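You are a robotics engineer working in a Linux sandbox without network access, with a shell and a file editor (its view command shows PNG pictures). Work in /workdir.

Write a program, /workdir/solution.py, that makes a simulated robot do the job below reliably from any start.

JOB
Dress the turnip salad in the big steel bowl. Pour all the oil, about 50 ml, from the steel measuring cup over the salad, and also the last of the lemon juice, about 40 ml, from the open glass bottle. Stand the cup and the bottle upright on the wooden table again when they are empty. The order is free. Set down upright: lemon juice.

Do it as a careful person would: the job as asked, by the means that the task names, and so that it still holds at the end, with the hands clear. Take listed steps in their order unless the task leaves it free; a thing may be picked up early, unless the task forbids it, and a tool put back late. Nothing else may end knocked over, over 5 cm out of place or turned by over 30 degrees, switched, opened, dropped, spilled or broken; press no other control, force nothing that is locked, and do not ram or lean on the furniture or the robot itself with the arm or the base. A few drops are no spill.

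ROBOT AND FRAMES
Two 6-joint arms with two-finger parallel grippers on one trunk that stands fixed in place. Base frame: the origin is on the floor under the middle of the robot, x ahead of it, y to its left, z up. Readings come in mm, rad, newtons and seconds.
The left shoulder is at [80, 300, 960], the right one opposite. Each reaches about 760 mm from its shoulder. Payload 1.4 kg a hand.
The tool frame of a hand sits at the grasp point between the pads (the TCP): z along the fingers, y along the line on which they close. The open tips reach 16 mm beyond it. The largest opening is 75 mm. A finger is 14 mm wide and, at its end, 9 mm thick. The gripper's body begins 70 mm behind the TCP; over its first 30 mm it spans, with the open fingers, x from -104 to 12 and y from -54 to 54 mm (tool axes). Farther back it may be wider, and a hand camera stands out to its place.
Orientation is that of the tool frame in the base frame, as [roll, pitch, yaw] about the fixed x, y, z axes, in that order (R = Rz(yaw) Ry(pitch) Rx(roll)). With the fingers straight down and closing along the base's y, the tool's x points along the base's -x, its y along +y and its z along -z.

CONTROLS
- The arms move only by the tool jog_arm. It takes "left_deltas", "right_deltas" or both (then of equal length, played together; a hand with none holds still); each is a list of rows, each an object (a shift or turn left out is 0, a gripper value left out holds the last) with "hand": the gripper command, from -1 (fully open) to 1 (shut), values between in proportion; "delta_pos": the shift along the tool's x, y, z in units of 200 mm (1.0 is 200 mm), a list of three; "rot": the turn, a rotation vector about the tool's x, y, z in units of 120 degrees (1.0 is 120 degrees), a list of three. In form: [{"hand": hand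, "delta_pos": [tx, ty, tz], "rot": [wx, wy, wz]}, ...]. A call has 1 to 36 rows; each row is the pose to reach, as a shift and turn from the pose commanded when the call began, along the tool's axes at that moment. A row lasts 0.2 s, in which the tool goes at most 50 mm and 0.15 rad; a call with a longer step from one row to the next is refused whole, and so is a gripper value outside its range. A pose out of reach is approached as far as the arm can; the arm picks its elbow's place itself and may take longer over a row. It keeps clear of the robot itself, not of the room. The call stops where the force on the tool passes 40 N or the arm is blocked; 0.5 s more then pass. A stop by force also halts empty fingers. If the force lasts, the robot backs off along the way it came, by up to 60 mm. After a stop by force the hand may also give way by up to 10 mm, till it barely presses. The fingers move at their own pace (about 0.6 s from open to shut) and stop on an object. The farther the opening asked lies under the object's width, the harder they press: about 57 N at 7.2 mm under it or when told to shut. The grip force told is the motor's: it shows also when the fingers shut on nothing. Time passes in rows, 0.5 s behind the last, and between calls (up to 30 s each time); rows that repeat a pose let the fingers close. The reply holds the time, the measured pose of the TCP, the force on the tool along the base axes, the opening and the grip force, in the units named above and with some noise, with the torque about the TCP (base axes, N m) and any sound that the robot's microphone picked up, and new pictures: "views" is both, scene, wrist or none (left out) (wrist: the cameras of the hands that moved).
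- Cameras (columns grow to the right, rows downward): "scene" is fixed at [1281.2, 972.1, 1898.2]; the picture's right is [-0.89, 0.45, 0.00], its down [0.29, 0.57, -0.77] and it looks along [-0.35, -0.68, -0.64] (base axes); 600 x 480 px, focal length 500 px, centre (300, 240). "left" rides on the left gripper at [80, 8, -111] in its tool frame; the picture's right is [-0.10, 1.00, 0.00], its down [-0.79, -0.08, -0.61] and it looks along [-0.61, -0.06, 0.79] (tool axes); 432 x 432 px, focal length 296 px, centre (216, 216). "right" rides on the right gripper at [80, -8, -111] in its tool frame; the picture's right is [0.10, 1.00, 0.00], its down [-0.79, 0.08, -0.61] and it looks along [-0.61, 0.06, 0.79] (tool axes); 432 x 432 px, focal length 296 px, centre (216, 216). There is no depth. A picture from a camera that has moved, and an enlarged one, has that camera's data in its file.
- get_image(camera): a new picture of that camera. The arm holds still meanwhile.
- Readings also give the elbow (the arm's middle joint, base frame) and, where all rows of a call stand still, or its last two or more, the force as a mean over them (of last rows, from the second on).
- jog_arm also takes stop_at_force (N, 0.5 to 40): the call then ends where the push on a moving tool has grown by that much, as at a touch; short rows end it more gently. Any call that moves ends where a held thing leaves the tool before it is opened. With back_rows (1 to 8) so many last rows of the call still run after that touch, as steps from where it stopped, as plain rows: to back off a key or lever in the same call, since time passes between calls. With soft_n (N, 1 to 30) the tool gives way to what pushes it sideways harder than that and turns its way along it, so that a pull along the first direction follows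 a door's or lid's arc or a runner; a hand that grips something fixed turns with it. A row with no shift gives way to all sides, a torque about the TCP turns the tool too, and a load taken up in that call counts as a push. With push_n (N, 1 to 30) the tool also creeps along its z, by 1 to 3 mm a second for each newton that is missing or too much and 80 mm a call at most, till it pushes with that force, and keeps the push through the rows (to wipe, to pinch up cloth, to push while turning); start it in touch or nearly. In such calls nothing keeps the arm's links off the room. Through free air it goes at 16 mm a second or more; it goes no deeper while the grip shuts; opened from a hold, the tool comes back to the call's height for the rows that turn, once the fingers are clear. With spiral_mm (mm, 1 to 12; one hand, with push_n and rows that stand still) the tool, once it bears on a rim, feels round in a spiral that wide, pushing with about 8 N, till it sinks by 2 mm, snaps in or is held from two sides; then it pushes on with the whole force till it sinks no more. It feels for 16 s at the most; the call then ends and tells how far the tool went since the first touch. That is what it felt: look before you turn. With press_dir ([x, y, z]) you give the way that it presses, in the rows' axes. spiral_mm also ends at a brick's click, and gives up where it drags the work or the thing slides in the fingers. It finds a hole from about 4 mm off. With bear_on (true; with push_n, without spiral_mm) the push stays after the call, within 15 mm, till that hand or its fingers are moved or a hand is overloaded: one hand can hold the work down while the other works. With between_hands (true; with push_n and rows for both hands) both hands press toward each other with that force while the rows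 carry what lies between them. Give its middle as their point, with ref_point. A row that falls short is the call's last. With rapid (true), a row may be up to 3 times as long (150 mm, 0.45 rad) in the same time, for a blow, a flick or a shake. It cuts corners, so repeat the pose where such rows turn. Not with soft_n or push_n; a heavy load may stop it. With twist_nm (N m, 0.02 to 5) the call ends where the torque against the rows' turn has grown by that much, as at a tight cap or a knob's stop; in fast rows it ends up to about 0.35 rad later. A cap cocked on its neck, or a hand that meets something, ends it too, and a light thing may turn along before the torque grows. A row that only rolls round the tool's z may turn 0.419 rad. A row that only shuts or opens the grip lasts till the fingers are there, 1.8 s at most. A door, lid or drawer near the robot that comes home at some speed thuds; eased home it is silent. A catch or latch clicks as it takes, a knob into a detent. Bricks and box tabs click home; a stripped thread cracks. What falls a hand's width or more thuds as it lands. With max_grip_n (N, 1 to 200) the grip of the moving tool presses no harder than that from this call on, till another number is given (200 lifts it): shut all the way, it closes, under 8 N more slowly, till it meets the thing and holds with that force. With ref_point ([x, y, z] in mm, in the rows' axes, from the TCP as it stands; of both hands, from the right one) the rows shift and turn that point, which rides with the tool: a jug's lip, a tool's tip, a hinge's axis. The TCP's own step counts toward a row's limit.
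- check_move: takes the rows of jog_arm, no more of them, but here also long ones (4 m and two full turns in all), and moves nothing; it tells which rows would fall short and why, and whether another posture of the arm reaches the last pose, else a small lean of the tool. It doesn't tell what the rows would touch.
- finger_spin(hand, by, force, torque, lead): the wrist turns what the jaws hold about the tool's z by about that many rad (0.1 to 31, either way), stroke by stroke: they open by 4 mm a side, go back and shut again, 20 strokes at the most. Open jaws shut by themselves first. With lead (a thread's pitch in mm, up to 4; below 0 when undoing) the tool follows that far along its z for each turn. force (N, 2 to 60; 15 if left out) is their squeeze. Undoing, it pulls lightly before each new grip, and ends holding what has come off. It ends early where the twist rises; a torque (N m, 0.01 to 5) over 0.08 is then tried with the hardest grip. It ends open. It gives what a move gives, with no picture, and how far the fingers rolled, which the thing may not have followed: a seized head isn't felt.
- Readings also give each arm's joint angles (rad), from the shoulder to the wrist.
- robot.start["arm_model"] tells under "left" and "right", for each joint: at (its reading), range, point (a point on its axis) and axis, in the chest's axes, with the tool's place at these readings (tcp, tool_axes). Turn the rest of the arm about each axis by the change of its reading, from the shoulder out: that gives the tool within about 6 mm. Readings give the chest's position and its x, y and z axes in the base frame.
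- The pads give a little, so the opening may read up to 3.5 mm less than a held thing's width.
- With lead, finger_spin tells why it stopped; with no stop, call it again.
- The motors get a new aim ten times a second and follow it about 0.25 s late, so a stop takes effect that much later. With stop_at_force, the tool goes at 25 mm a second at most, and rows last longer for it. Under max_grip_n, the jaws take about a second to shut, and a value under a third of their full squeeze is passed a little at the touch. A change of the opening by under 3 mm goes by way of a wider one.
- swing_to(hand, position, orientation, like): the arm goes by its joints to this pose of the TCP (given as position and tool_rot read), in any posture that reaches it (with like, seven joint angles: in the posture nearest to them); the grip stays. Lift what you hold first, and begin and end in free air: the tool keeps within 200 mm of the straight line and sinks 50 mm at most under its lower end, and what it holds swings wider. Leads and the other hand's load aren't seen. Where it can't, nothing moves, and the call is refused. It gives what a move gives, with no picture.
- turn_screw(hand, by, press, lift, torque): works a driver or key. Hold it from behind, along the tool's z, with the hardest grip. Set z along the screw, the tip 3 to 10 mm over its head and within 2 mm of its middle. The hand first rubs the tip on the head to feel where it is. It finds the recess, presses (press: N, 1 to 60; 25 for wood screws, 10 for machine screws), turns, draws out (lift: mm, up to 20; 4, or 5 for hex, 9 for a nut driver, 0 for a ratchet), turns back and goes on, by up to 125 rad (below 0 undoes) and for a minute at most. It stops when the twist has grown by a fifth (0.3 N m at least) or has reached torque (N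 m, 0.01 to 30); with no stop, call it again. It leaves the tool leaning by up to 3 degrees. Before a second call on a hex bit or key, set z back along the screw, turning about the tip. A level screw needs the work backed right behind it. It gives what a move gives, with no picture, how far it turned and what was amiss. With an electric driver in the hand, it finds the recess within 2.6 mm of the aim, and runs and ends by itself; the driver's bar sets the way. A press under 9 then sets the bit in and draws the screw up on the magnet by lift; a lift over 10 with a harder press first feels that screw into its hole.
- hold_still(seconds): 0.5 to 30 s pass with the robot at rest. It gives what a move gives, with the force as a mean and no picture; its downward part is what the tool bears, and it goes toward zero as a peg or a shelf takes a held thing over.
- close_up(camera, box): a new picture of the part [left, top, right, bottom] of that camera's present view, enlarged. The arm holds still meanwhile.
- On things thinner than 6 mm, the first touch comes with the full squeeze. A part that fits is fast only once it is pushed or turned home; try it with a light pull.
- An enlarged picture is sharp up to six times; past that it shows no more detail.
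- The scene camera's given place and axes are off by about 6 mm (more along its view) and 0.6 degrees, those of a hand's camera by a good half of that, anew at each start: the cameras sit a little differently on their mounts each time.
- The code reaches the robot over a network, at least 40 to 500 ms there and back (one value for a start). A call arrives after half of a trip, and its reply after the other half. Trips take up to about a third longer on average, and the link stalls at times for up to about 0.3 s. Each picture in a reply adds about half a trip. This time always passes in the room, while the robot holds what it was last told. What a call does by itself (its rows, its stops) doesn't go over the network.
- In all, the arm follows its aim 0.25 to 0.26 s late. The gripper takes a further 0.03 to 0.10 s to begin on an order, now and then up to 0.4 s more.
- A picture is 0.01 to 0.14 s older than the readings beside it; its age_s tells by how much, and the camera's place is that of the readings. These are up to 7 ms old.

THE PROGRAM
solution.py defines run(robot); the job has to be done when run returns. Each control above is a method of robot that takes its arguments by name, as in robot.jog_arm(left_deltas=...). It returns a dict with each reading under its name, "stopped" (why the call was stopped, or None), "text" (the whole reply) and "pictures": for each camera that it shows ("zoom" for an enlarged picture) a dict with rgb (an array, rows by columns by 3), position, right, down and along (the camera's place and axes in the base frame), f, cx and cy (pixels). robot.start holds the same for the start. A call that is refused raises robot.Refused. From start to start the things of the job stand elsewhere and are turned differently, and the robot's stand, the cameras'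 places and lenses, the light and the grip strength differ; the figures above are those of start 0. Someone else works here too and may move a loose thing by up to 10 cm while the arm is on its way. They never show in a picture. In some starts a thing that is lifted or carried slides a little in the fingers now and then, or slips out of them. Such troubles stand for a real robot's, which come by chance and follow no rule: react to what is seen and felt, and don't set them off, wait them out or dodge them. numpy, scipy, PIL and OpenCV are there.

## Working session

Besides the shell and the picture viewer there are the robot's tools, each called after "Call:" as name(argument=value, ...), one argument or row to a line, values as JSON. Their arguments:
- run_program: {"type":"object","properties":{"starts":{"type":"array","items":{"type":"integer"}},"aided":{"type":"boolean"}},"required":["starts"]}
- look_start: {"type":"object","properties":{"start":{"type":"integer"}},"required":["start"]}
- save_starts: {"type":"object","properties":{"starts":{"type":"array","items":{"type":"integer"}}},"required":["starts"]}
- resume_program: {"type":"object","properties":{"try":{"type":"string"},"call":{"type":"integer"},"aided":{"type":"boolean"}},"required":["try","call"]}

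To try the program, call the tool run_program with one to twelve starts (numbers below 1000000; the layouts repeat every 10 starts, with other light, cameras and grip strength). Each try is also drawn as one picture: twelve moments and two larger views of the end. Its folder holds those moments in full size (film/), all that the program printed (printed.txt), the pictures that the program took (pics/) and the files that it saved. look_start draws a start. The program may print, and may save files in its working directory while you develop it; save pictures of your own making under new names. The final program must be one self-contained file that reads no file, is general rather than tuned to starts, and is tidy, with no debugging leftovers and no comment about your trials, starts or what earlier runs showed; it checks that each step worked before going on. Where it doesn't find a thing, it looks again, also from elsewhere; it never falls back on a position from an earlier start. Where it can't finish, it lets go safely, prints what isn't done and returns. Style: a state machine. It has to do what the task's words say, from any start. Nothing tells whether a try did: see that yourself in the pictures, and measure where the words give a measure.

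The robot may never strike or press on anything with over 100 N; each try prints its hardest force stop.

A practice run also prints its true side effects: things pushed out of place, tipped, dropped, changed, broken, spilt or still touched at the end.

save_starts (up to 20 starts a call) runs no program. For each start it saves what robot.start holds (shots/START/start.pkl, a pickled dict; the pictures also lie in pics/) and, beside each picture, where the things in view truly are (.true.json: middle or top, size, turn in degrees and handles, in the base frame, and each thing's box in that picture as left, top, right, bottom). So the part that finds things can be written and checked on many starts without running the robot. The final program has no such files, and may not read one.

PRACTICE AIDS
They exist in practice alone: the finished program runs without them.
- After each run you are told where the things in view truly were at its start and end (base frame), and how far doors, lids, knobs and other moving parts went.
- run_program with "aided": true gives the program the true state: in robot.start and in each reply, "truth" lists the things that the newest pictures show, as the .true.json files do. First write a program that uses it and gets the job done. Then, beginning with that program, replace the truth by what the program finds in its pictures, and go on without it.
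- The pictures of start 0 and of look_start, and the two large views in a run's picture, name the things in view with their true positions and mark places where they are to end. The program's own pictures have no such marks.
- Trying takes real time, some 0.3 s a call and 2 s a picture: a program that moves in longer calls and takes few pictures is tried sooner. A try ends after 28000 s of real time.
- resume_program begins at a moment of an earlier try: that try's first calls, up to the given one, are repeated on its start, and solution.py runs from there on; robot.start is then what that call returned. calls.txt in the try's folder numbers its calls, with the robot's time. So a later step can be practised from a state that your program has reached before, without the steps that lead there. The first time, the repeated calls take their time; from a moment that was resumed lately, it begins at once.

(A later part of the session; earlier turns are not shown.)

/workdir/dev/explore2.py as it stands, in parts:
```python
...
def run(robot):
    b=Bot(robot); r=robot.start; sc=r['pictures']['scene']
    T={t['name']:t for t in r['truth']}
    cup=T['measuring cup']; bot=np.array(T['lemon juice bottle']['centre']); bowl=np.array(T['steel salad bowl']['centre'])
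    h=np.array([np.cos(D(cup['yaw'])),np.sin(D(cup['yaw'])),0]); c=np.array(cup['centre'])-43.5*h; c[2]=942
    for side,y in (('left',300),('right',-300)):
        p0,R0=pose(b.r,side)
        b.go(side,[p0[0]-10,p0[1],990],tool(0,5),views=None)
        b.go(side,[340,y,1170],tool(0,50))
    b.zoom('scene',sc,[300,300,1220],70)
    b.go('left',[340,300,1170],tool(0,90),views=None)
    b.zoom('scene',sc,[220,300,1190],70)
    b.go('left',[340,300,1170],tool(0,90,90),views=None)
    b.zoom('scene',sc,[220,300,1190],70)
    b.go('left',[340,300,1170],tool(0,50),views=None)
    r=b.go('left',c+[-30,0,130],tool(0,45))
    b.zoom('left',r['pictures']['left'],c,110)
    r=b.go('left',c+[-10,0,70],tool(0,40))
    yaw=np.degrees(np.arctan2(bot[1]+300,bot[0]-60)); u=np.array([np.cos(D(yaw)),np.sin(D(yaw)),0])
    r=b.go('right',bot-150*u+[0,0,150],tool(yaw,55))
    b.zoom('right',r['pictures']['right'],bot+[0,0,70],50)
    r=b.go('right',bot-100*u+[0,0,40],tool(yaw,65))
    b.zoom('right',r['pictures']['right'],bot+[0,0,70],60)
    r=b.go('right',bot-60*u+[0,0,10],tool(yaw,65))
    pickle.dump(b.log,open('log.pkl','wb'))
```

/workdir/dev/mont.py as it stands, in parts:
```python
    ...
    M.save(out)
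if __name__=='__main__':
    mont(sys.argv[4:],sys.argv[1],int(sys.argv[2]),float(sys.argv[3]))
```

View /workdir/v/b.png

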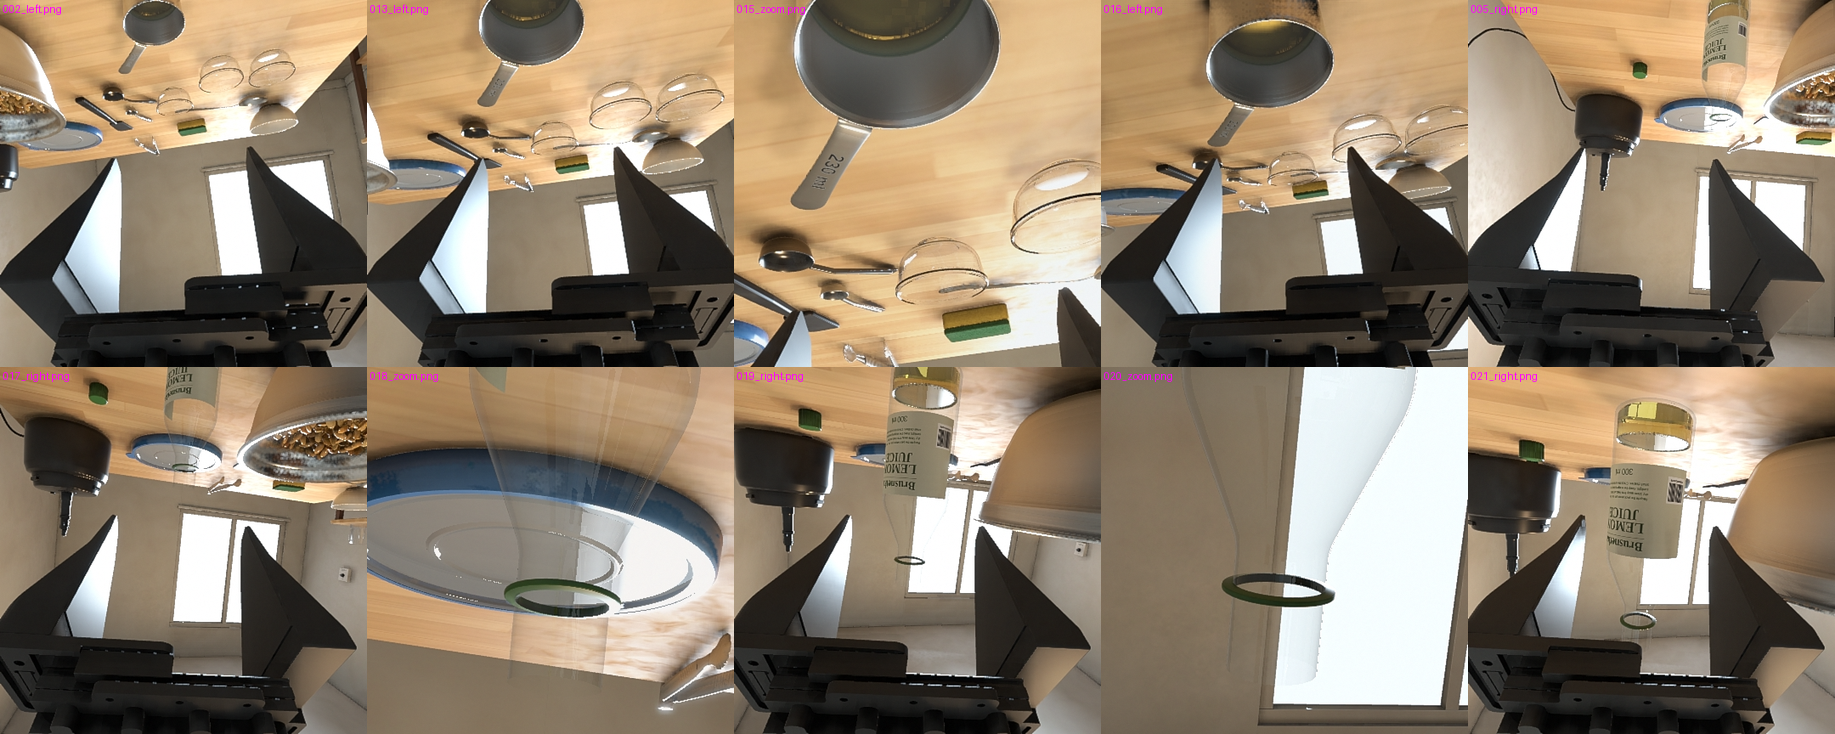

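```bash
cd /workdir
cat > dev/p1_model.py <<'EOF'
"""Dress the salad: pour the oil from the measuring cup and the lemon juice from the bottle.

Lengths are in mm and angles in rad, in the robot's base frame. A pose is a pair (position, rotation).
"""
from dataclasses import dataclass

import cv2
import numpy as np
from scipy import ndimage, optimize
from scipy.spatial.transform import Rotation

rad = np.radians
UP = np.array([0.0, 0.0, 1.0])


# ---------------------------------------------------------------- geometry

def turn(axis, angle):
    """Rotation matrices about the axis 'x', 'y' or 'z', for one angle or an array of them."""
    angle = np.asarray(angle, float)
    i = 'xyz'.index(axis)
    j, k = (i + 1) % 3, (i + 2) % 3
    R = np.zeros(angle.shape + (3, 3))
    R[..., i, i] = 1
    R[..., j, j] = R[..., k, k] = np.cos(angle)
    R[..., k, j] = np.sin(angle)
    R[..., j, k] = -np.sin(angle)
    return R


def rotate(R, v):
    return (R @ np.asarray(v, float)[..., None])[..., 0]


def place(pose, points):
    """Points (n, 3) of a frame, as seen from outside it; the pose may be an array of poses."""
    return pose[0][..., None, :] + points @ np.swapaxes(pose[1], -1, -2)


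def compose(a, b):
    return a[0] + rotate(a[1], b[0]), a[1] @ b[1]


def invert(pose):
    back = np.swapaxes(pose[1], -1, -2)
    return -rotate(back, pose[0]), back


def shifted(pose, by):
    return pose[0] + by, pose[1]


def unit(v):
    return v / np.maximum(np.linalg.norm(v, axis=-1, keepdims=True), 1e-9)


def circle(radius, z, n):
    a = np.arange(n) * 2 * np.pi / n
    return np.c_[radius * np.cos(a), radius * np.sin(a), np.full(n, float(z))]


def grid(*axes):
    return [a.ravel() for a in np.meshgrid(*axes, indexing='ij')]


def tilt_of(R):
    return np.arccos(np.clip(R[..., 2, 2], -1, 1))


def angle_between(Ra, Rb):
    return np.arccos(np.clip(((Ra * Rb).sum((-1, -2)) - 1) / 2, -1, 1))


def line(a, b, step=12.0, step_angle=0.06):
    """The poses on the straight way from a (left out) to b."""
    spin = Rotation.from_matrix(a[1].T @ b[1]).as_rotvec()
    n = int(np.ceil(max(np.linalg.norm(b[0] - a[0]) / step, np.linalg.norm(spin) / step_angle, 1)))
    f = np.arange(1, n + 1)[:, None] / n
    return a[0] + f * (b[0] - a[0]), a[1] @ Rotation.from_rotvec(f * spin).as_matrix()


def join(*paths):
    return np.concatenate([p[0] for p in paths]), np.concatenate([p[1] for p in paths])


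def through(*poses):
    return join(*[line(a, b) for a, b in zip(poses, poses[1:])])


def pick(path, index):
    return path[0][index], path[1][index]


# ---------------------------------------------------------------- the arms

UPPER_ARM, FOREARM, WRIST_LINK, FOREARM_BEND = 264.0, 252.3, 74.0, 0.240
SHOULDER_OFFSET = 20.0
WRIST_TO_TCP = np.array([44.0, 0.0, 166.3])
JOINT_LOW = np.array([-2.58, -1.536, 0.035, -1.536, -1.536, -2.059])
JOINT_HIGH = np.array([2.58, 2.059, 3.054, 1.536, 1.536, 2.059])
OPEN_WIDTH = 75.0


class ArmModel:
    """Kinematics and bulk of one arm. Joints: swing, shoulder, elbow, wrist pitch, wrist yaw, roll."""

    def __init__(self, side):
        self.side = side
        self.sign = 1.0 if side == 'left' else -1.0
        self.base = np.array([60.0, 300.0 * self.sign, 960.0])

    def joints(self, pose):
        """The joint angles at the poses, and how far they stay inside their limits (below 0: out of reach)."""
        wrist = pose[0] - pose[1] @ WRIST_TO_TCP - self.base
        swing = np.arctan2(wrist[..., 1], wrist[..., 0])
        M = turn('z', -swing) @ pose[1]
        pitch = (np.arctan2(M[..., 0, 2], M[..., 2, 2]) + np.pi / 2) % (2 * np.pi) - np.pi / 2
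        yaw = -np.arcsin(np.clip(M[..., 1, 2], -1, 1))
        roll = np.arctan2(M[..., 1, 0], M[..., 1, 1])
        out = np.hypot(wrist[..., 0], wrist[..., 1]) - SHOULDER_OFFSET - WRIST_LINK * np.sin(pitch)
        up = wrist[..., 2] - WRIST_LINK * np.cos(pitch)
        span = np.hypot(out, up)
        bend = np.arccos(np.clip((span ** 2 - UPPER_ARM ** 2 - FOREARM ** 2) / (2 * UPPER_ARM * FOREARM), -1, 1))
        shoulder = np.arctan2(out, up) - np.arctan2(FOREARM * np.sin(bend), UPPER_ARM + FOREARM * np.cos(bend))
        elbow = bend + FOREARM_BEND
        q = np.stack([swing, shoulder, elbow, pitch - shoulder - elbow, yaw, roll], -1)
        room = np.minimum(q - JOINT_LOW, JOINT_HIGH - q).min(-1)
        return q, np.minimum(room, (UPPER_ARM + FOREARM - span) / 150)

    def links(self, q):
        """The elbow, the forearm's end, the wrist's middle and the axes of the wrist link."""
        swing = turn('z', q[..., 0])
        shoulder = self.base + SHOULDER_OFFSET * swing[..., 0]
        elbow = shoulder + UPPER_ARM * (swing @ turn('y', q[..., 1]))[..., 2]
        end = elbow + FOREARM * (swing @ turn('y', q[..., 1] + q[..., 2] - FOREARM_BEND))[..., 2]
        axes = swing @ turn('y', q[..., 1] + q[..., 2] + q[..., 3])
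        return elbow, end, end + WRIST_LINK * axes[..., 2], axes

    def pose(self, q):
        _, _, wrist, axes = self.links(q)
        R = axes @ turn('x', q[..., 4]) @ turn('z', q[..., 5])
        return wrist + R @ WRIST_TO_TCP, R

    def hand_balls(self, opening):
        """Balls (x, y, z, radius) in the tool frame that fill the hand; the first six are the fingers' ends."""
        finger = [(0, 4, 10, 7), (-2, 6, -8, 9), (-6, 9, -28, 12), (-30, 8, -36, 10),
                  (-8, 17, -55, 15), (-45, 17, -55, 15), (-82, 12, -58, 12)]
        balls = [(x, s * (opening / 2 + y), z, r) for x, y, z, r in finger for s in (1, -1)]
        balls += [(x, y, -85, 16) for x in (-89, -46, -3) for y in (-39, 0, 39)]
        balls += [(-44, 0, -120, 33), (-44, 0, -160, 35), (20, 0, -115, 9), (50, 0, -113, 9),
                  (82, 8 * self.sign, -113, 20)]
        return np.array(balls, float)

    def balls(self, pose, opening):
        """Centres and radii of balls that fill the hand, the wrist and the forearm at the poses."""
        hand = self.hand_balls(opening)
        elbow, end, wrist, axes = self.links(self.joints(pose)[0])
        arm = np.stack([wrist - 55 * axes[..., 0], end, (2 * end + elbow) / 3, (end + 2 * elbow) / 3], -2)
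        return np.concatenate([place(pose, hand[:, :3]), arm], -2), np.r_[hand[:, 3], 45, 45, 35, 35]

    def swing_path(self, a, b):
        """The way from pose a (left out) to pose b with all joints turning evenly."""
        qa, qb = self.joints(a)[0], self.joints(b)[0]
        n = int(np.ceil(np.abs(qb - qa).max() / 0.03)) + 1
        return self.pose(qa + np.arange(1, n + 1)[:, None] / n * (qb - qa))

    def aimed(self, position, pitch, yaw=0.0):
        """A pose with level jaws whose fingers point down (pitch 0) or are raised toward the heading yaw."""
        return np.asarray(position, float), turn('z', yaw) @ turn('y', np.pi - pitch)

    def rest(self):
        return self.aimed([290.0, 330.0 * self.sign, 1150.0], rad(45))


# ---------------------------------------------------------------- the things

BOWL_RADIUS, BOWL_HEIGHT = 122.0, 126.0
HANDLE_END, HANDLE_HALF_WIDTH, HANDLE_HEIGHT = 126.0, 9.5, 50.0
CLUTTER_HEIGHT = 50.0


@dataclass(frozen=True, eq=False)
class Vessel:
    """Something to pour from. Its frame has the origin under the middle, z up and x along the handle."""
    name: str
    contents: str
    radius: float
    height: float
    mouth_radius: float
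    held_width: float
    balls: np.ndarray
    safe_tilt: float        # nothing runs out up to this tilt, with a wide margin
    flow_tilt: float        # from here on it may run
    empty_tilt: float
    drain_seconds: float


def with_radius(points, radius):
    return np.c_[points, np.full(len(points), float(radius))]


CUP = Vessel('measuring cup', 'oil', 39.0, 52.0, 38.0, 2 * HANDLE_HALF_WIDTH,
             np.r_[with_radius(circle(33, 46, 10), 7), with_radius(circle(30, 7, 8), 8),
                   [(85, 0, HANDLE_HEIGHT, 9), (117, 0, HANDLE_HEIGHT, 9)]],
             rad(24), rad(40), rad(116), 5.0)
BOTTLE = Vessel('bottle', 'lemon juice', 30.0, 188.0, 11.0, 60.0,
                np.r_[with_radius(circle(21, 8, 6), 10),
                      [(0, 0, z, r) for z, r in ((35, 31), (65, 31), (95, 31), (120, 29), (150, 20), (176, 16))]],
                rad(45), rad(75), rad(132), 3.0)


def cylinder_distance(points, foot, radius, height):
    side = np.linalg.norm(points[..., :2] - foot[:2], axis=-1) - radius
    top = points[..., 2] - foot[2] - height
    return np.hypot(np.maximum(side, 0), np.maximum(top, 0)) + np.minimum(np.maximum(side, top), 0)


def vessel_distance(vessel, pose, points):
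    """Distance of points from a standing vessel."""
    local = (points - pose[0]) @ pose[1]
    if vessel is BOTTLE:
        return np.minimum(cylinder_distance(local, np.zeros(3), vessel.radius, 130),
                          cylinder_distance(local, np.zeros(3), 17, vessel.height))
    nearest = np.clip(local, [0, -HANDLE_HALF_WIDTH, HANDLE_HEIGHT], [HANDLE_END, HANDLE_HALF_WIDTH, HANDLE_HEIGHT])
    return np.minimum(cylinder_distance(local, np.zeros(3), vessel.radius, vessel.height),
                      np.linalg.norm(local - nearest, axis=-1))


@dataclass
class Table:
    """What stands where: the middle of the bowl's foot, which gives the table's height, and the vessels' poses."""
    bowl: np.ndarray
    standing: dict

    @property
    def height(self):
        return self.bowl[2]

    def clearance(self, centres, radii, skip=None):
        """The least gap between the balls and the bowl or a standing vessel."""
        gap = cylinder_distance(centres, self.bowl, BOWL_RADIUS, BOWL_HEIGHT)
        for vessel, pose in self.standing.items():
            if vessel is not skip:
                gap = np.minimum(gap, vessel_distance(vessel, pose, centres))
        return (gap - radii).min(-1)

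    def headroom(self, centres, radii):
        return (centres[..., 2] - radii - self.height).min(-1)
EOF
cat > dev/p2_plan.py <<'EOF'


# ---------------------------------------------------------------- planning

JOINT_ROOM = 0.07
RIM_GAP = 25.0
LIFT = 35.0


@dataclass
class Grasp:
    """The tool's pose in the standing vessel's frame, and the vessel's pose in the tool frame once it is held."""
    tool: tuple
    hold: tuple
    approach: np.ndarray    # from the grasp to where the last straight stretch begins, in the vessel's frame


@dataclass
class Pour:
    carry: tuple            # from the lifted vessel to above the bowl
    tip: tuple              # from there to the full tilt


def loaded_balls(arm, path, vessel, hold):
    centres, radii = arm.balls(path, vessel.held_width)
    load = place(compose(path, hold), vessel.balls[:, :3])
    return np.concatenate([centres, load], -2), np.r_[radii, vessel.balls[:, 3]]


def cup_grasps():
    """Pinches across the handle, leaning along it and, where reach demands it, a little askew."""
    flip, lean, roll, skew = grid([0, np.pi], rad(np.arange(-70, 71, 10)), rad(np.arange(-20, 21, 5)),
                                  rad(np.arange(-32, 33, 8)))
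    straight = turn('z', flip) @ turn('x', roll) @ turn('y', np.pi - lean)
    R = turn('z', skew) @ straight
    spot = np.array([CUP.radius + 30, 0, HANDLE_HEIGHT])
    hold = invert((spot + 6 * straight[..., 2], straight))
    cost = (np.abs(roll) / rad(5)) ** 1.5 + (np.abs(skew) / rad(10)) ** 1.5 + np.abs(lean - rad(35)) / rad(25)
    return (spot + 6 * R[..., 2], R), hold, np.tile(45 * UP, (len(cost), 1)), cost


def bottle_grasps():
    """Grasps round the body from all sides, with the fingers sloping down a little."""
    heading, pitch = grid(rad(np.arange(-180, 180, 6)), rad([60, 65, 70]))
    R = turn('z', heading) @ turn('y', np.pi - pitch)
    ahead = turn('z', heading)[..., 0]
    tool = (88 * UP + 3 * ahead, R)
    return tool, invert(tool), -65 * ahead + 8 * UP, np.abs(pitch - rad(65)) / rad(10)


def rate_grasps(arm, table, vessel, tool, approach):
    """A cost for each grasp's tight spots; infinite where it is out of reach or would touch something."""
    stand = table.standing[vessel]
    at = compose(stand, tool)
    back = approach @ stand[1].T
    room, gap, own_gap, low = np.inf, np.inf, np.inf, np.inf
    for offset in (0 * back, back / 2, back, LIFT * UP + 0 * back):
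        pose = shifted(at, offset)
        centres, radii = arm.balls(pose, grasp_opening(vessel))
        room = np.minimum(room, arm.joints(pose)[1])
        gap = np.minimum(gap, table.clearance(centres, radii, skip=vessel))
        own_gap = np.minimum(own_gap, (vessel_distance(vessel, stand, centres) - radii)[..., 14:].min(-1))
        beyond = centres[..., 6:, 0] + radii[6:] > stand[0][0]
        floor = table.height + np.where(beyond, CLUTTER_HEIGHT - 5, 20)
        low = np.minimum(low, (centres[..., 6:, 2] - radii[6:] - floor).min(-1))
    cost = (np.maximum(0.3 - room, 0) * 8 + np.maximum(40 - gap, 0) / 6 + np.maximum(20 - own_gap, 0) / 8
            + np.maximum(10 - low, 0) / 10 + np.abs(arm.joints(at)[0][..., 4]) * (3 if vessel is BOTTLE else 0.5))
    return np.where((room > JOINT_ROOM) & (gap > 8) & (own_gap > 6) & (low > 0), cost, np.inf)


def grasp_opening(vessel):
    return min(OPEN_WIDTH, vessel.held_width + 36)


def plan_grasp(arm, table, vessel):
    """The best grasp from which the vessel can also be emptied, or None."""
    tool, hold, approach, cost = cup_grasps() if vessel is CUP else bottle_grasps()
    cost = cost + rate_grasps(arm, table, vessel, tool, approach)
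    for _ in range(12):
        i = np.argmin(cost)
        if not np.isfinite(cost[i]):
            break
        grasp = Grasp(pick(tool, i), pick(hold, i), approach[i])
        lifted = shifted(compose(table.standing[vessel], grasp.tool), LIFT * UP)
        if plan_pour(arm, table, vessel, grasp.hold, lifted):
            return grasp
        cost[angle_between(tool[1], tool[1][i]) < rad(12)] = np.inf
    return None


def pouring_poses(arm, table, vessel, hold, wrist, target):
    """Tool poses with the given wrist angles (pitch, yaw, roll) that put the vessel's lip over the target,
    as low as the bowl's rim and the table allow. Returns the poses and the lip's places."""
    M = turn('y', wrist[..., 0]) @ turn('x', wrist[..., 1]) @ turn('z', wrist[..., 2])
    axis = (M @ hold[1])[..., 2]
    downhill = axis * axis[..., 2:] - UP
    downhill = downhill / np.maximum(np.linalg.norm(downhill, axis=-1, keepdims=True), 0.6)
    reach = M @ hold[0] + vessel.height * axis + vessel.mouth_radius * downhill
    to = target - arm.base[:2]
    aside = (M @ WRIST_TO_TCP + reach)[..., 1]
    swing = turn('z', np.arctan2(to[1], to[0]) - np.arcsin(np.clip(aside / np.linalg.norm(to), -1, 1)))
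    lip = np.r_[target, table.height + BOWL_HEIGHT + RIM_GAP]
    pose = lip - rotate(swing, reach), swing @ M
    centres, radii = loaded_balls(arm, pose, vessel, hold)
    outside = np.linalg.norm(centres[..., :2] - table.bowl[:2], axis=-1) - BOWL_RADIUS - radii
    floor = np.maximum(lip[2] - 1.5 * np.maximum(outside - 25, 0), table.height + CLUTTER_HEIGHT + 20)
    rise = np.maximum((floor + radii - centres[..., 2]).max(-1), 0)[..., None] * UP
    return shifted(pose, rise), lip + rise


def rate_pouring(arm, table, vessel, hold, pose, lip):
    """A cost for each pouring pose; infinite where it is out of reach, touches something or wets the hand."""
    room = arm.joints(pose)[1]
    gap = table.clearance(*loaded_balls(arm, pose, vessel, hold), skip=vessel)
    R = pose[1] @ hold[1]
    flowing = tilt_of(R) > vessel.flow_tilt
    centres, radii = arm.balls(pose, vessel.held_width)
    offset = centres - lip[..., None, :]
    offset[..., 2] = np.maximum(offset[..., 2], 0)
    dry = np.where(flowing, (np.linalg.norm(offset, axis=-1) - radii).min(-1), np.inf)
    over_handle = flowing & (vessel is CUP) & (-R[..., 2, 0] > 0.5 * np.hypot(R[..., 2, 0], R[..., 2, 1]))
    drop = np.where(flowing, lip[..., 2] - table.height - BOWL_HEIGHT, 0)
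    cost = drop / 25 + np.maximum(0.25 - room, 0) * 10 + np.maximum(50 - dry, 0) / 8
    return np.where((room > JOINT_ROOM) & (gap > 15) & (dry > 25) & ~over_handle, cost, np.inf)


def plan_carry(arm, table, vessel, hold, start, end):
    """A clear way for the held vessel between a place just above the table and a place above the bowl."""
    first, last = compose(start, hold), compose(end, hold)
    inward = unit((arm.base - first[0]) * [1, 1, 0])
    away = unit((first[0] - table.bowl) * [1, 1, 0])
    rise = max(last[0][2] - first[0][2], 0)
    spin = Rotation.from_matrix(first[1].T @ last[1]).as_rotvec()
    best, best_cost = None, np.inf
    for turned, pull, push, extra in zip(*grid([0, 0.5, 1], [0, 60, 120], [0, 50], [0, 20])):
        via = (first[0] + (rise + extra) * UP + pull * inward + push * away,
               first[1] @ Rotation.from_rotvec(turned * spin).as_matrix())
        steps = [shifted(first, 0.4 * rise * UP)] if turned == 0 else []
        path = compose(through(first, *steps, via, last), invert(hold))
        centres, radii = loaded_balls(arm, path, vessel, hold)
        room, gap = arm.joints(path)[1].min(), table.clearance(centres, radii, skip=vessel).min()
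        start_gap = table.clearance(*loaded_balls(arm, start, vessel, hold), skip=vessel)
        if room > JOINT_ROOM - 0.03 and gap > min(15, start_gap - 3) and table.headroom(centres, radii).min() > 15:
            cost = len(path[0]) / 20 + max(0.2 - room, 0) * 15 + max(30 - gap, 0) / 5
            if cost < best_cost:
                best, best_cost = path, cost
    return best


def plan_pour(arm, table, vessel, hold, start):
    """How to bring the held vessel from the tool pose start over the bowl and tip it empty, or None."""
    wrist = np.stack(grid(rad(np.arange(30, 181, 7.5)), rad(np.arange(-70, 71, 10)), rad(np.linspace(-110, 110, 23))), -1)
    tilt = tilt_of(turn('y', wrist[:, 0]) @ turn('x', wrist[:, 1]) @ turn('z', wrist[:, 2]) @ hold[1])
    level = wrist[tilt < vessel.safe_tilt]
    emptied = wrist[(tilt > vessel.empty_tilt) & (tilt < vessel.empty_tilt + rad(8))]
    if not len(level) or not len(emptied):
        return None
    for nearer in (15.0, 40.0):
        target = table.bowl[:2] + nearer * unit(arm.base[:2] - table.bowl[:2])

        def rated(angles):
            pose, lip = pouring_poses(arm, table, vessel, hold, angles, target)
            return pose, rate_pouring(arm, table, vessel, hold, pose, lip)

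        pose, cost = rated(level)
        cost = cost + angle_between(pose[1], start[1]) + 2 * tilt_of(pose[1] @ hold[1])
        starts = [i for i in np.argsort(cost)[:120:3] if np.isfinite(cost[i])]
        end_cost = rated(emptied)[1]
        ends = [i for i in np.argsort(end_cost)[:120:4] if np.isfinite(end_cost[i])]
        if not starts or not ends:
            continue
        a, b = grid(starts, ends)
        sweep = emptied[b] - level[a]
        pose, step_cost = rated(level[a, None] + np.linspace(0, 1, 10)[:, None] * sweep[:, None])
        steady = (np.diff(tilt_of(pose[1] @ hold[1]), axis=1)[:, 2:] > rad(2)).all(1)
        total = np.where(steady, step_cost.mean(1) + step_cost.max(1) / 2 + cost[a] + np.linalg.norm(sweep, axis=1), np.inf)
        for _ in range(8):
            i = np.argmin(total)
            if not np.isfinite(total[i]):
                break
            tip = rated(level[a[i]] + np.linspace(0, 1, 60)[:, None] * sweep[i])[0]
            tip[0][:, 2] = ndimage.uniform_filter1d(ndimage.maximum_filter1d(tip[0][:, 2], 5), 5, mode='nearest')
            carry = plan_carry(arm, table, vessel, hold, start, pick(tip, 0))
            if carry is not None and arm.joints(tip)[1].min() > JOINT_ROOM - 0.03:
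                return Pour(carry, tip)
            total[a == a[i]] = np.inf
    return None


def plan_travel(arm, table, start, end, opening):
    """A clear way for the empty hand, or None."""
    def tightness(path):
        centres, radii = arm.balls(path, opening)
        return np.minimum(table.clearance(centres, radii), table.headroom(centres, radii))

    need = min(25, tightness(start) - 3, tightness(end) - 3)
    raised = [np.array([0, -lean, -fold, lean + fold, 0, 0]) for lean, fold in ((0.25, 0), (0.3, 0.25), (0.6, 0))]
    qa, qb = arm.joints(start)[0], arm.joints(end)[0]
    vias = [[]] + [[q + lift] for lift in raised for q in (qb, qa, (qa + qb) / 2)] + [[qa + lift, qb + lift] for lift in raised]
    for via in vias:
        poses = [start] + [arm.pose(np.clip(q, JOINT_LOW + 0.12, JOINT_HIGH - 0.12)) for q in via] + [end]
        path = join(*[arm.swing_path(a, b) for a, b in zip(poses, poses[1:])])
        if tightness(path).min() > need:
            return path
    return None
EOF
cat > dev/t_plan.py <<'EOF'
import sys,json,time
exec(open('/workdir/dev/p1_model.py').read()+open('/workdir/dev/p2_plan.py').read())
np.set_printoptions(precision=0,suppress=True,linewidth=200)
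def table_from_truth(th):
    T={t['name']:t for t in th}
    c=T['measuring cup']; Rc=turn('z',rad(c['yaw'])); pc=np.array(c['centre'])-43.5*Rc[:,0]; pc[2]=890
    pb=np.array(T['lemon juice bottle']['centre']); pb[2]=890
    bw=np.array(T['steel salad bowl']['centre']); bw[2]=890
    return Table(bw,{CUP:(pc,Rc),BOTTLE:(pb,np.eye(3))})
def report(table,v,arm,tag=''):
    t=time.time(); g=plan_grasp(arm,table,v)
    if g is None: print(tag,v.name,'NO GRASP',table.standing[v][0],np.degrees(np.arctan2(table.standing[v][1][1,0],table.standing[v][1][0,0])),table.bowl); return False
    at=compose(table.standing[v],g.tool); p=plan_pour(arm,table,v,g.hold,shifted(at,LIFT*UP))
    q=arm.joints(p.tip)[0]; W=lambda q:np.degrees(np.r_[q[1:4].sum(),q[4:]])
    o=compose(p.tip,g.hold); tl=np.degrees(tilt_of(o[1])); lipz=place(o,circle(v.mouth_radius,v.height,24))[...,2].min(-1)-1016
    print(tag,v.name[:6],'grasp',W(arm.joints(at)[0]),'eps',np.degrees(at[1][2,1]).round(),'skew',np.degrees(angle_between(g.tool[1],g.hold[1].T)).round(),'gap',table.clearance(*arm.balls(at,grasp_opening(v)),skip=v).round(),'room %.2f'%arm.joints(at)[1],'| pour',W(q[0]),W(q[-1]),'tilt',tl[[0,-1]],'lip',lipz[tl>np.degrees(v.flow_tilt)][::9],'room %.2f %.2f'%(arm.joints(p.carry)[1].min(),arm.joints(p.tip)[1].min()),len(p.carry[0]),'%.1fs'%(time.time()-t))
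    return True
if __name__=='__main__':
    for v,side in ((CUP,'left'),(BOTTLE,'right')):
        for s in range(10):
            report(table_from_truth(json.load(open(f'/workdir/shots/{s}/pics/000_scene.true.json'))['things']),v,ArmModel(side),s)
EOF
python3 dev/t_plan.py
```

```text
0 measuring cup NO GRASP [605. 247. 890.] -31.0 [582. -75. 890.]
1 measur grasp [150. -42. -49.] eps 0.0 skew 0.0 gap 166.0 room 0.49 | pour [112. -30. -20.] [ 68.  20. 100.] tilt [ 22. 117.] lip [62. 54. 41. 42. 83.] room 0.18 0.18 41 0.9s
2 measuring cup NO GRASP [486. 299. 890.] -91.0 [618. -22. 890.]
3 measuring cup NO GRASP [469. 232. 890.] -86.0 [544. -85. 890.]
4 measur grasp [170. -49. -77.] eps 0.0 skew 8.0 gap 113.0 room 0.49 | pour [128. -20. -10.] [128. -70. 110.] tilt [  6. 119.] lip [64. 50. 34. 28. 32.] room 0.30 0.14 49 0.8s
5 measur grasp [159.  46.  62.] eps 0.0 skew 8.0 gap 139.0 room 0.63 | pour [112.  10.  10.] [ 68.  20. 100.] tilt [ 19. 117.] lip [62. 52. 40. 39. 66.] room 0.16 0.16 41 0.8s
6 measuring cup NO GRASP [506. 341. 890.] -46.0 [570. -33. 890.]
7 measur grasp [146. -40. -56.] eps -10.0 skew 8.0 gap 43.0 room 0.63 | pour [112. -30. -40.] [ 75.  10. 100.] tilt [ 24. 119.] lip [62. 52. 38. 39. 79.] room 0.13 0.13 30 0.8s
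8 measur grasp [ 180.  -21. -103.] eps -5.0 skew 0.0 gap 56.0 room 0.25 | pour [142.  -0. -50.] [  60.  -50. -110.] tilt [ 24. 118.] lip [62. 51. 46. 54. 74. 83.] room 0.08 0.08 46 1.0s
9 measur grasp [140.  33.  34.] eps 0.0 skew 8.0 gap 75.0 room 0.73 | pour [112. -10. -10.] [  68.  -20. -100.] tilt [ 19. 117.] lip [62. 52. 40. 39. 66.] room 0.06 0.06 37 0.7s
0 bottle grasp [110.  -0.  -0.] eps 0.0 skew 0.0 gap 140.0 room 1.08 | pour [112. -20.  -0.] [ 142.   70. -110.] tilt [  8. 140.] lip [84. 52. 40.] room 0.42 0.14 41 0.4s
1 bottle grasp [110.   1.   0.] eps 0.0 skew 0.0 gap 41.0 room 1.00 | pour [112.  30.  10.] [150. -60. 110.] tilt [  2. 132.] lip [88. 45. 32.] room 0.48 0.07 29 0.4s
2 bottle grasp [110.   3.   1.] eps 0.0 skew 0.0 gap 60.0 room 0.82 | pour [112.  30.  10.] [128. -70. 110.] tilt [  2. 134.] lip [89. 58. 50.] room 0.27 0.14 27 0.4s
3 bottle grasp [110.   2.   1.] eps 0.0 skew 0.0 gap 155.0 room 0.82 | pour [120.  40.  30.] [157. -70.  90.] tilt [  9. 135.] lip [85. 45. 38.] room 0.42 0.18 43 0.5s
4 bottle grasp [113. -30. -12.] eps 0.0 skew 0.0 gap 14.0 room 1.00 | pour [112.   0.   0.] [165. -70.  80.] tilt [  2. 133.] lip [88. 50. 41.] room 0.55 0.31 31 0.6s
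5 bottle grasp [112. -24.  -9.] eps 0.0 skew 0.0 gap 23.0 room 0.95 | pour [112.   0.   0.] [165.  70. -80.] tilt [  2. 133.] lip [88. 50. 41.] room 0.75 0.28 27 0.4s
6 bottle grasp [110.  -2.  -1.] eps 0.0 skew 0.0 gap 84.0 room 0.61 | pour [112.  30.  10.] [142. -70. 110.] tilt [  2. 140.] lip [89. 51. 41.] room 0.38 0.09 30 0.4s
7 bottle grasp [128. -56. -33.] eps 0.0 skew 0.0 gap 42.0 room 0.56 | pour [112. -30. -10.] [ 135.   70. -110.] tilt [  2. 137.] lip [85. 54. 45.] room 0.37 0.14 25 0.4s
8 bottle grasp [110.  -3.  -1.] eps 0.0 skew 0.0 gap 63.0 room 0.87 | pour [112.  30.  10.] [142. -70. 100.] tilt [  2. 134.] lip [88. 53. 44.] room 0.49 0.24 30 0.4s
9 bottle grasp [110.  -1.  -0.] eps 0.0 skew 0.0 gap 22.0 room 0.86 | pour [113.  10.   0.] [150. -60. 110.] tilt [  4. 132.] lip [89. 47. 34.] room 0.54 0.09 25 0.5s
```

```bash
cd /workdir && cat > dev/t2.py <<'EOF'
exec(open('/workdir/dev/t_plan.py').read().split("if __name__")[0])
arm=ArmModel('left')
orig=plan_carry
for s in (0,2,3,6):
    table=table_from_truth(json.load(open(f'/workdir/shots/{s}/pics/000_scene.true.json'))['things'])
    tool,hold,app,cost=cup_grasps(); cost=cost+rate_grasps(arm,table,CUP,tool,app)
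    flip, lean, roll, skew = grid([0, 180], (np.arange(-70, 71, 10)), (np.arange(-20, 21, 5)),(np.arange(-32, 33, 8)))
    print('layout',s)
    for f in (0,180):
        for l in range(-70,71,10):
            m=np.where((flip==f)&(lean==l),cost,np.inf); i=m.argmin()
            if not np.isfinite(m[i]): continue
            st=shifted(compose(table.standing[CUP],pick(tool,i)),LIFT*UP)
            plan_carry=lambda *a: 1
            a=plan_pour(arm,table,CUP,pick(hold,i),st) is not None
            plan_carry=orig
            b=plan_pour(arm,table,CUP,pick(hold,i),st) is not None
            print('  ',f,l,roll[i],skew[i],round(m[i],1),a,b)
EOF
python3 dev/t2.py
```

```text
layout 0
   0 40 20 -8 11.0 False False
   0 50 0 0 3.8 False False
layout 2
   0 -40 5 -32 10.9 False False
   0 -30 0 -32 9.0 False False
   0 -20 5 -16 6.1 False False
   0 -10 5 0 4.7 False False
   0 0 5 0 3.8 False False
   0 10 5 0 3.2 False False
   0 20 5 0 2.7 False False
   0 30 5 8 2.2 False False
   0 40 0 8 2.4 False False
   0 50 0 16 4.2 False False
   180 -30 -5 0 6.9 False False
   180 -20 -5 0 4.0 False False
   180 -10 -5 0 3.7 False False
   180 0 -5 0 3.5 False False
   180 10 -5 0 3.6 False False
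   180 20 -5 -8 4.0 False False
   180 30 -5 -8 4.0 False False
   180 40 -5 -16 4.6 True True
   180 50 0 -24 5.3 True True
layout 3
   0 -30 10 -32 16.6 True True
   0 -20 5 -32 12.3 False False
   0 -10 10 -8 10.7 False False
   0 0 10 0 6.8 False False
   0 10 5 0 3.0 False False
   0 20 5 0 1.9 False False
   0 30 0 0 1.0 False False
   0 40 0 0 1.0 False False
   0 50 0 16 4.2 False False
   180 -30 -5 0 6.4 False False
   180 -20 0 0 2.8 False False
   180 -10 0 0 3.1 False False
   180 0 -5 0 3.4 False False
   180 10 -5 -8 5.1 False False
   180 20 -10 -16 6.5 False False
   180 30 -5 -24 6.9 True True
   180 40 -5 -32 8.0 True True
   180 50 -10 -32 10.0 True True
layout 6
   0 -10 20 -24 15.8 True True
   0 0 15 -24 12.1 True True
   0 10 15 0 8.0 False False
   0 20 5 0 3.4 False False
   0 30 0 0 1.4 False False
   0 40 0 0 0.9 False False
   0 50 0 0 2.5 False False
   180 -30 -5 -16 9.3 False False
   180 -20 0 -16 5.6 False False
   180 -10 -5 -16 6.4 False False
   180 0 -10 -24 9.3 False False
   180 10 -15 -24 11.5 False False
   180 20 -15 -32 13.4 False False
   180 30 -20 -32 15.9 True True
```

```bash
cd /workdir && python3 - <<'EOF'
import re
s=open('dev/p2_plan.py').read()
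old=s[s.index("    to = target - arm.base[:2]"):s.index("    pose = lip - rotate(swing, reach)")]
new='''    early = np.maximum(vessel.flow_tilt - np.arccos(np.clip(axis[..., 2:], -1, 1)), 0)
    to = target - arm.base[:2]
    to = to - unit(to) * 100 * np.minimum(early / (vessel.flow_tilt - vessel.safe_tilt + rad(10)), 1)
    aside = (M @ WRIST_TO_TCP + reach)[..., 1]
    swing = turn('z', np.arctan2(to[..., 1], to[..., 0]) - np.arcsin(np.clip(aside / np.linalg.norm(to, axis=-1), -1, 1)))
    rim = table.height + BOWL_HEIGHT + RIM_GAP
    lip = np.concatenate([arm.base[:2] + to, np.full_like(early, rim)], -1)
'''
s=s.replace(old,new).replace("np.maximum(lip[2] - 1.5","np.maximum(rim - 1.5")
open('dev/p2_plan.py','w').write(s)
EOF
python3 dev/t_plan.py | head -10
cat > dev/t3.py <<'EOF'
exec(open('/workdir/dev/t_plan.py').read().split("if __name__")[0])
arm=ArmModel('left'); vessel=CUP
wrist = np.stack(grid(rad(np.arange(30, 181, 7.5)), rad(np.arange(-70, 71, 10)), rad(np.linspace(-110, 110, 23))), -1)
for s in (0,2):
    table=table_from_truth(json.load(open(f'/workdir/shots/{s}/pics/000_scene.true.json'))['things'])
    tool,hold,app,cost=cup_grasps()
    flip, lean, roll, skew = grid([0, 180], (np.arange(-70, 71, 10)), (np.arange(-20, 21, 5)),(np.arange(-32, 33, 8)))
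    for f,l in ((0,20),(0,40),(0,50),(180,0),(180,20),(180,40)):
      for nearer in (15,40):
        i=np.where((flip==f)&(lean==l)&(roll==0)&(skew==0))[0][0]; h=pick(hold,i)
        target = table.bowl[:2] + nearer * unit(arm.base[:2] - table.bowl[:2])
        pose,lip=pouring_poses(arm,table,vessel,h,wrist,target); c=rate_pouring(arm,table,vessel,h,pose,lip)
        t=np.degrees(tilt_of(pose[1]@h[1]))
        print(s,f,l,nearer,[int(np.isfinite(c[(t>=a)&(t<a+10)]).sum()) for a in range(0,130,10)])
EOF
python3 dev/t3.py
```

```text
0 measur grasp [133.  20.  18.] eps 0.0 skew 0.0 gap 121.0 room 0.24 | pour [120.  10.  -0.] [60. 40. 90.] tilt [ 11. 119.] lip [62. 51. 38. 48. 88.] room 0.17 0.10 38 1.4s
1 measur grasp [151. -29. -42.] eps 0.0 skew 8.0 gap 181.0 room 0.41 | pour [128. -20. -20.] [ 68.  20. 100.] tilt [ 16. 117.] lip [62. 52. 40. 45. 92.] room 0.18 0.16 38 1.1s
2 measur grasp [176. -20. -92.] eps -5.0 skew 8.0 gap 76.0 room 0.30 | pour [142. -10. -30.] [  60.    0. -110.] tilt [ 18. 120.] lip [62. 50. 52. 60. 81. 97.] room 0.19 0.10 38 2.1s
3 measur grasp [163.  37.  62.] eps 0.0 skew 8.0 gap 97.0 room 0.65 | pour [120.  -0. -10.] [ 60.   0. 100.] tilt [ 21. 119.] lip [62. 52. 41. 35. 72.] room 0.07 0.07 36 0.9s
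4 measur grasp [170. -49. -77.] eps 0.0 skew 8.0 gap 113.0 room 0.49 | pour [128. -30. -30.] [128. -70. 110.] tilt [ 11. 119.] lip [63. 48. 32. 28. 34.] room 0.44 0.14 43 1.2s
5 measur grasp [169.  39.  72.] eps 0.0 skew 0.0 gap 127.0 room 0.39 | pour [128.  10.  10.] [ 68.  20. 100.] tilt [ 13. 117.] lip [62. 52. 40. 41. 78.] room 0.18 0.16 38 1.2s
6 measur grasp [152.  30.  44.] eps 0.0 skew 0.0 gap 144.0 room 0.51 | pour [128.  10.  10.] [ 60.  -0. 100.] tilt [ 13. 119.] lip [63. 51. 39. 38. 69.] room 0.12 0.08 38 0.9s
7 measur grasp [159. -35. -56.] eps 0.0 skew 8.0 gap 43.0 room 0.28 | pour [120. -10. -10.] [ 60.   0. 100.] tilt [ 21. 119.] lip [62. 53. 42. 33. 66.] room 0.17 0.15 28 1.0s
8 measur grasp [175.  40.  90.] eps 5.0 skew 0.0 gap 136.0 room 0.45 | pour [128.  20.  30.] [ 60.  10. 100.] tilt [ 16. 117.] lip [61. 51. 40. 43. 76.] room 0.16 0.15 38 1.1s
9 measur grasp [145.  22.  28.] eps 0.0 skew 0.0 gap 64.0 room 0.58 | pour [128.  20.  20.] [ 68.  20. 100.] tilt [ 16. 117.] lip [62. 52. 41. 39. 71.] room 0.21 0.19 33 1.1s
0 0 20 15 [0, 0, 0, 0, 0, 16, 190, 426, 501, 516, 421, 189, 84]
0 0 20 40 [0, 0, 0, 0, 0, 80, 293, 491, 557, 557, 409, 167, 44]
0 0 40 15 [0, 0, 0, 0, 0, 61, 238, 308, 305, 301, 221, 165, 120]
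0 0 40 40 [0, 0, 0, 0, 22, 146, 288, 344, 322, 307, 206, 138, 76]
0 0 50 15 [0, 11, 5, 0, 7, 74, 242, 228, 273, 274, 201, 190, 86]
0 0 50 40 [13, 52, 63, 51, 49, 124, 298, 257, 280, 277, 190, 153, 62]
0 180 0 15 [0, 0, 0, 0, 0, 0, 152, 211, 239, 426, 258, 221, 160]
0 180 0 40 [0, 0, 0, 0, 0, 45, 190, 267, 269, 440, 302, 255, 107]
0 180 20 15 [0, 11, 33, 37, 10, 68, 182, 262, 344, 369, 246, 204, 156]
0 180 20 40 [1, 37, 65, 81, 36, 118, 218, 304, 364, 383, 258, 189, 56]
0 180 40 15 [36, 99, 154, 186, 82, 128, 226, 308, 318, 383, 270, 140, 68]
0 180 40 40 [48, 134, 188, 239, 116, 164, 262, 328, 336, 401, 244, 112, 50]
2 0 20 15 [0, 0, 0, 0, 0, 14, 182, 424, 497, 518, 421, 192, 84]
2 0 20 40 [0, 0, 0, 0, 0, 72, 287, 489, 553, 558, 412, 164, 44]
2 0 40 15 [0, 0, 0, 0, 0, 58, 237, 306, 300, 301, 219, 169, 122]
2 0 40 40 [0, 0, 0, 0, 21, 141, 286, 344, 318, 304, 204, 138, 76]
2 0 50 15 [0, 9, 1, 0, 7, 67, 236, 226, 271, 272, 201, 190, 86]
2 0 50 40 [7, 48, 59, 49, 49, 120, 297, 257, 276, 277, 190, 153, 63]
2 180 0 15 [0, 0, 0, 0, 0, 0, 146, 209, 238, 421, 257, 219, 160]
2 180 0 40 [0, 0, 0, 0, 0, 39, 190, 265, 268, 440, 302, 259, 110]
2 180 20 15 [0, 11, 27, 33, 8, 66, 178, 258, 321, 353, 238, 202, 154]
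2 180 20 40 [1, 37, 61, 81, 36, 114, 216, 298, 355, 372, 257, 193, 56]
2 180 40 15 [36, 99, 152, 183, 82, 126, 220, 298, 308, 369, 263, 142, 70]
2 180 40 40 [48, 130, 188, 235, 116, 162, 262, 322, 336, 399, 246, 112, 52]
```

```bash
cd /workdir && cat > dev/p4_arm.py <<'EOF'


# ---------------------------------------------------------------- driving an arm

ROW_SECONDS, MAX_ROWS = 0.2, 36


class Arm(ArmModel):
    """One arm of the robot. It keeps track of the pose last commanded, since rows are counted from there."""

    def __init__(self, robot, side):
        super().__init__(side)
        self.robot = robot
        self.read(robot.start)
        self.aim = self.measured

    def read(self, reply):
        self.measured = (np.array(reply[self.side + '_position'], float),
                         Rotation.from_euler('xyz', reply[self.side + '_tool_rot']).as_matrix())
        self.opening = reply[self.side + '_gripper_width']

    def jog(self, rows, hand=None, **options):
        """Send one call with the given poses as its rows; tells whether it ran to its end."""
        shift, spin = compose(invert(self.aim), rows)
        spin = Rotation.from_matrix(spin).as_rotvec()
        deltas = [{'delta_pos': (s / 200).tolist(), 'rot': (w / rad(120)).tolist()} for s, w in zip(shift, spin)]
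        if hand is not None:
            deltas = [dict(row, hand=hand) for row in deltas]
        reply = self.robot.jog_arm(**{self.side + '_deltas': deltas}, **options)
        self.read(reply)
        self.aim = pick(rows, -1)
        short = any(key.startswith(self.side + ' hand out of reach') for key in reply)
        if reply['stopped'] or short:
            self.aim = self.measured
            return False
        return True

    def follow(self, path, speed=160.0, spin=0.6, **options):
        """Go smoothly along the path; speed (mm/s) and spin (rad/s) may also be given for each of its poses."""
        p, R = np.vstack([self.aim[0], path[0]]), np.concatenate([self.aim[1][None], path[1]])
        seconds = np.maximum(np.linalg.norm(np.diff(p, axis=0), axis=1) / speed, angle_between(R[:-1], R[1:]) / spin)
        clock = np.r_[0, np.cumsum(seconds + 1e-6)]
        n = int(np.ceil(clock[-1] / ROW_SECONDS)) + 2
        pace = np.minimum(np.minimum(np.arange(1, n + 1), np.arange(n, 0, -1)) / 3, 1)
        index = np.interp(np.cumsum(pace) / pace.sum() * clock[-1], clock, np.arange(len(clock)))
        i = np.minimum(index.astype(int), len(p) - 2)
        f = (index - i)[:, None]
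        step = Rotation.from_matrix(np.swapaxes(R[i], 1, 2) @ R[i + 1]).as_rotvec()
        rows = p[i] + f * (p[i + 1] - p[i]), R[i] @ Rotation.from_rotvec(f * step).as_matrix()
        calls = np.array_split(np.arange(n), int(np.ceil(n / MAX_ROWS)))
        return all(self.jog(pick(rows, part), **options) for part in calls)

    def move_by(self, shift, **options):
        return self.follow(line(self.aim, shifted(self.aim, shift)), **options)

    def corrected(self, target):
        """The command that should bring the tool to the target, given how far it now rests from its command."""
        return self.aim[0] + target[0] - self.measured[0], self.aim[1] @ self.measured[1].T @ target[1]

    def settle(self, target, within=1.5):
        """Take out what sag and friction leave between the tool and the target."""
        for _ in range(4):
            if np.linalg.norm(target[0] - self.measured[0]) < within:
                break
            if not self.follow(line(self.aim, self.corrected(target)), speed=80):
                return False
        return np.linalg.norm(target[0] - self.measured[0]) < within + 4

    def grip(self, width):
        """Set the opening; width 0 shuts with the full squeeze."""
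        self.jog(pick(line(self.aim, self.aim), [0] * 4), hand=1 - 2 * width / OPEN_WIDTH)
EOF
cat > dev/aided1.py <<'EOF'

import pickle
np.set_printoptions(precision=1,suppress=True,linewidth=200)
class Spy:
    def __init__(s,robot): s.r=robot; s.start=robot.start; s.Refused=robot.Refused; s.log=[('start',{},robot.start)]; s.truth={t['name']:t for t in robot.start.get('truth',[])}
    def __getattr__(s,name):
        def f(**kw):
            r=getattr(s.r,name)(**kw); s.log.append((name,kw,r))
            if r.get('pictures'): s.truth.update({t['name']:t for t in r.get('truth',[])})
            extra=[l for l in r['text'].split('\n') if not l.startswith(('left_','right_','chest','clock','left joints','right joints'))]
            if name=='jog_arm' and (extra or r['stopped']): print('   !!',len(s.log)-1,r['stopped'],extra)
            return r
        return f
def table_from_truth(T):
    c=T['measuring cup']; Rc=turn('z',rad(c['yaw'])); pc=np.array(c['centre'])-43.5*Rc[:,0]; pc[2]=890
    pb=np.array(T['lemon juice bottle']['centre']); pb[2]=890
    bw=np.array(T['steel salad bowl']['centre']); bw[2]=890
    return Table(bw,{CUP:(pc,Rc),BOTTLE:(pb,np.eye(3))})
def proj(c,P):
    d=np.asarray(P,float)-c['position']; z=d@c['along']
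    return np.array([c['cx']+c['f']*(d@c['right'])/z,c['cy']+c['f']*(d@c['down'])/z])
def run(robot):
    robot=Spy(robot); sc=robot.start['pictures']['scene']
    def snap(tag,arm,v,hold,h=55,wrist=False):
        o=compose(arm.measured,hold); P=o[0]+o[1][:,2]*v.height/2
        u,w=proj(sc,P); u=np.clip(u,h*1.25,600-h*1.25); w=np.clip(w,h,480-h)
        robot.close_up(camera='scene',box=[int(u-h*1.25),int(w-h),int(u+h*1.25),int(w+h)])
        if wrist: robot.get_image(camera=arm.side)
        t=robot.truth['measuring cup' if v is CUP else 'lemon juice bottle']
        mid=place(o,np.array([[43.5,0,26]] if v is CUP else [[0,0,94]]))[0]
        r=[x for x in robot.log if x[0]=='jog_arm'][-1][2]
        print(len(robot.log)-1,tag,'t',r['clock'],'lag',arm.measured[0]-arm.aim[0],'w',arm.opening,'F',r[arm.side+'_contact_force'],'tilt read %.0f true %s'%(np.degrees(tilt_of(o[1])),t['tilt']),'true-read',np.array(t['centre'])-mid,{k:x for k,x in t.items() if k not in('name','centre','size','tilt','foot_top_z','handles','box')})
    arms={s:Arm(robot,s) for s in ('left','right')}
    table=table_from_truth(robot.truth)
    for a in arms.values():
        up=a.aimed(a.aim[0]+[-10,0,105],rad(5))
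        a.follow(join(line(a.aim,up),a.swing_path(up,a.rest())))
    for v,arm in ((CUP,arms['left']),(BOTTLE,arms['right'])):
        robot.get_image(camera='scene'); table=table_from_truth(robot.truth)
        g=plan_grasp(arm,table,v); stand=table.standing[v]
        at=compose(stand,g.tool); pre=shifted(at,stand[1]@g.approach)
        arm.follow(plan_travel(arm,table,arm.aim,pre,75),hand=1-2*grasp_opening(v)/75)
        arm.settle(pre); robot.get_image(camera=arm.side)
        print('moved?',table_from_truth(robot.truth).standing[v][0]-stand[0])
        arm.follow(line(arm.aim,arm.corrected(at)),speed=60); arm.settle(at)
        snap('at',arm,v,g.hold,wrist=True)
        arm.grip(0); snap('shut',arm,v,g.hold,wrist=True)
        home=arm.aim
        arm.move_by(LIFT*UP,speed=60); snap('lift',arm,v,g.hold)
        table=Table(table_from_truth(robot.truth).bowl,table.standing)
        p=plan_pour(arm,table,v,g.hold,shifted(at,LIFT*UP))
        arm.follow(p.carry,speed=100,spin=0.5); snap('carried',arm,v,g.hold)
        print('bowl moved?',table_from_truth(robot.truth).bowl-table.bowl)
        tl=np.degrees(tilt_of(p.tip[1]@g.hold[1])); k0=0
        for th in ((45,60,80,100,200) if v is CUP else (75,95,105,118,200)):
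            k=min(np.searchsorted(np.maximum.accumulate(tl),th)+1,len(tl))
            arm.follow(pick(p.tip,slice(k0,k)),speed=80,spin=0.35); k0=k; snap('tip',arm,v,g.hold)
        robot.hold_still(seconds=v.drain_seconds); snap('drained',arm,v,g.hold)
        arm.follow(pick(p.tip,slice(None,None,-1)),speed=120,spin=0.6); snap('back',arm,v,g.hold)
        arm.follow(join(pick(p.carry,slice(None,None,-1)),line(pick(p.carry,0),shifted(home,20*UP))),speed=120); snap('over',arm,v,g.hold)
        arm.follow(line(arm.aim,shifted(home,-4*UP)),speed=30); snap('down',arm,v,g.hold)
        arm.grip(grasp_opening(v)); snap('open',arm,v,g.hold)
        arm.move_by(stand[1]@g.approach,speed=80); snap('away',arm,v,g.hold,wrist=True)
        arm.follow(plan_travel(arm,table,arm.aim,arm.rest(),75))
    pickle.dump(robot.log,open('log.pkl','wb'))
EOF
cat dev/p1_model.py dev/p2_plan.py dev/p4_arm.py dev/aided1.py > solution.py
```

```text
(no output)
```

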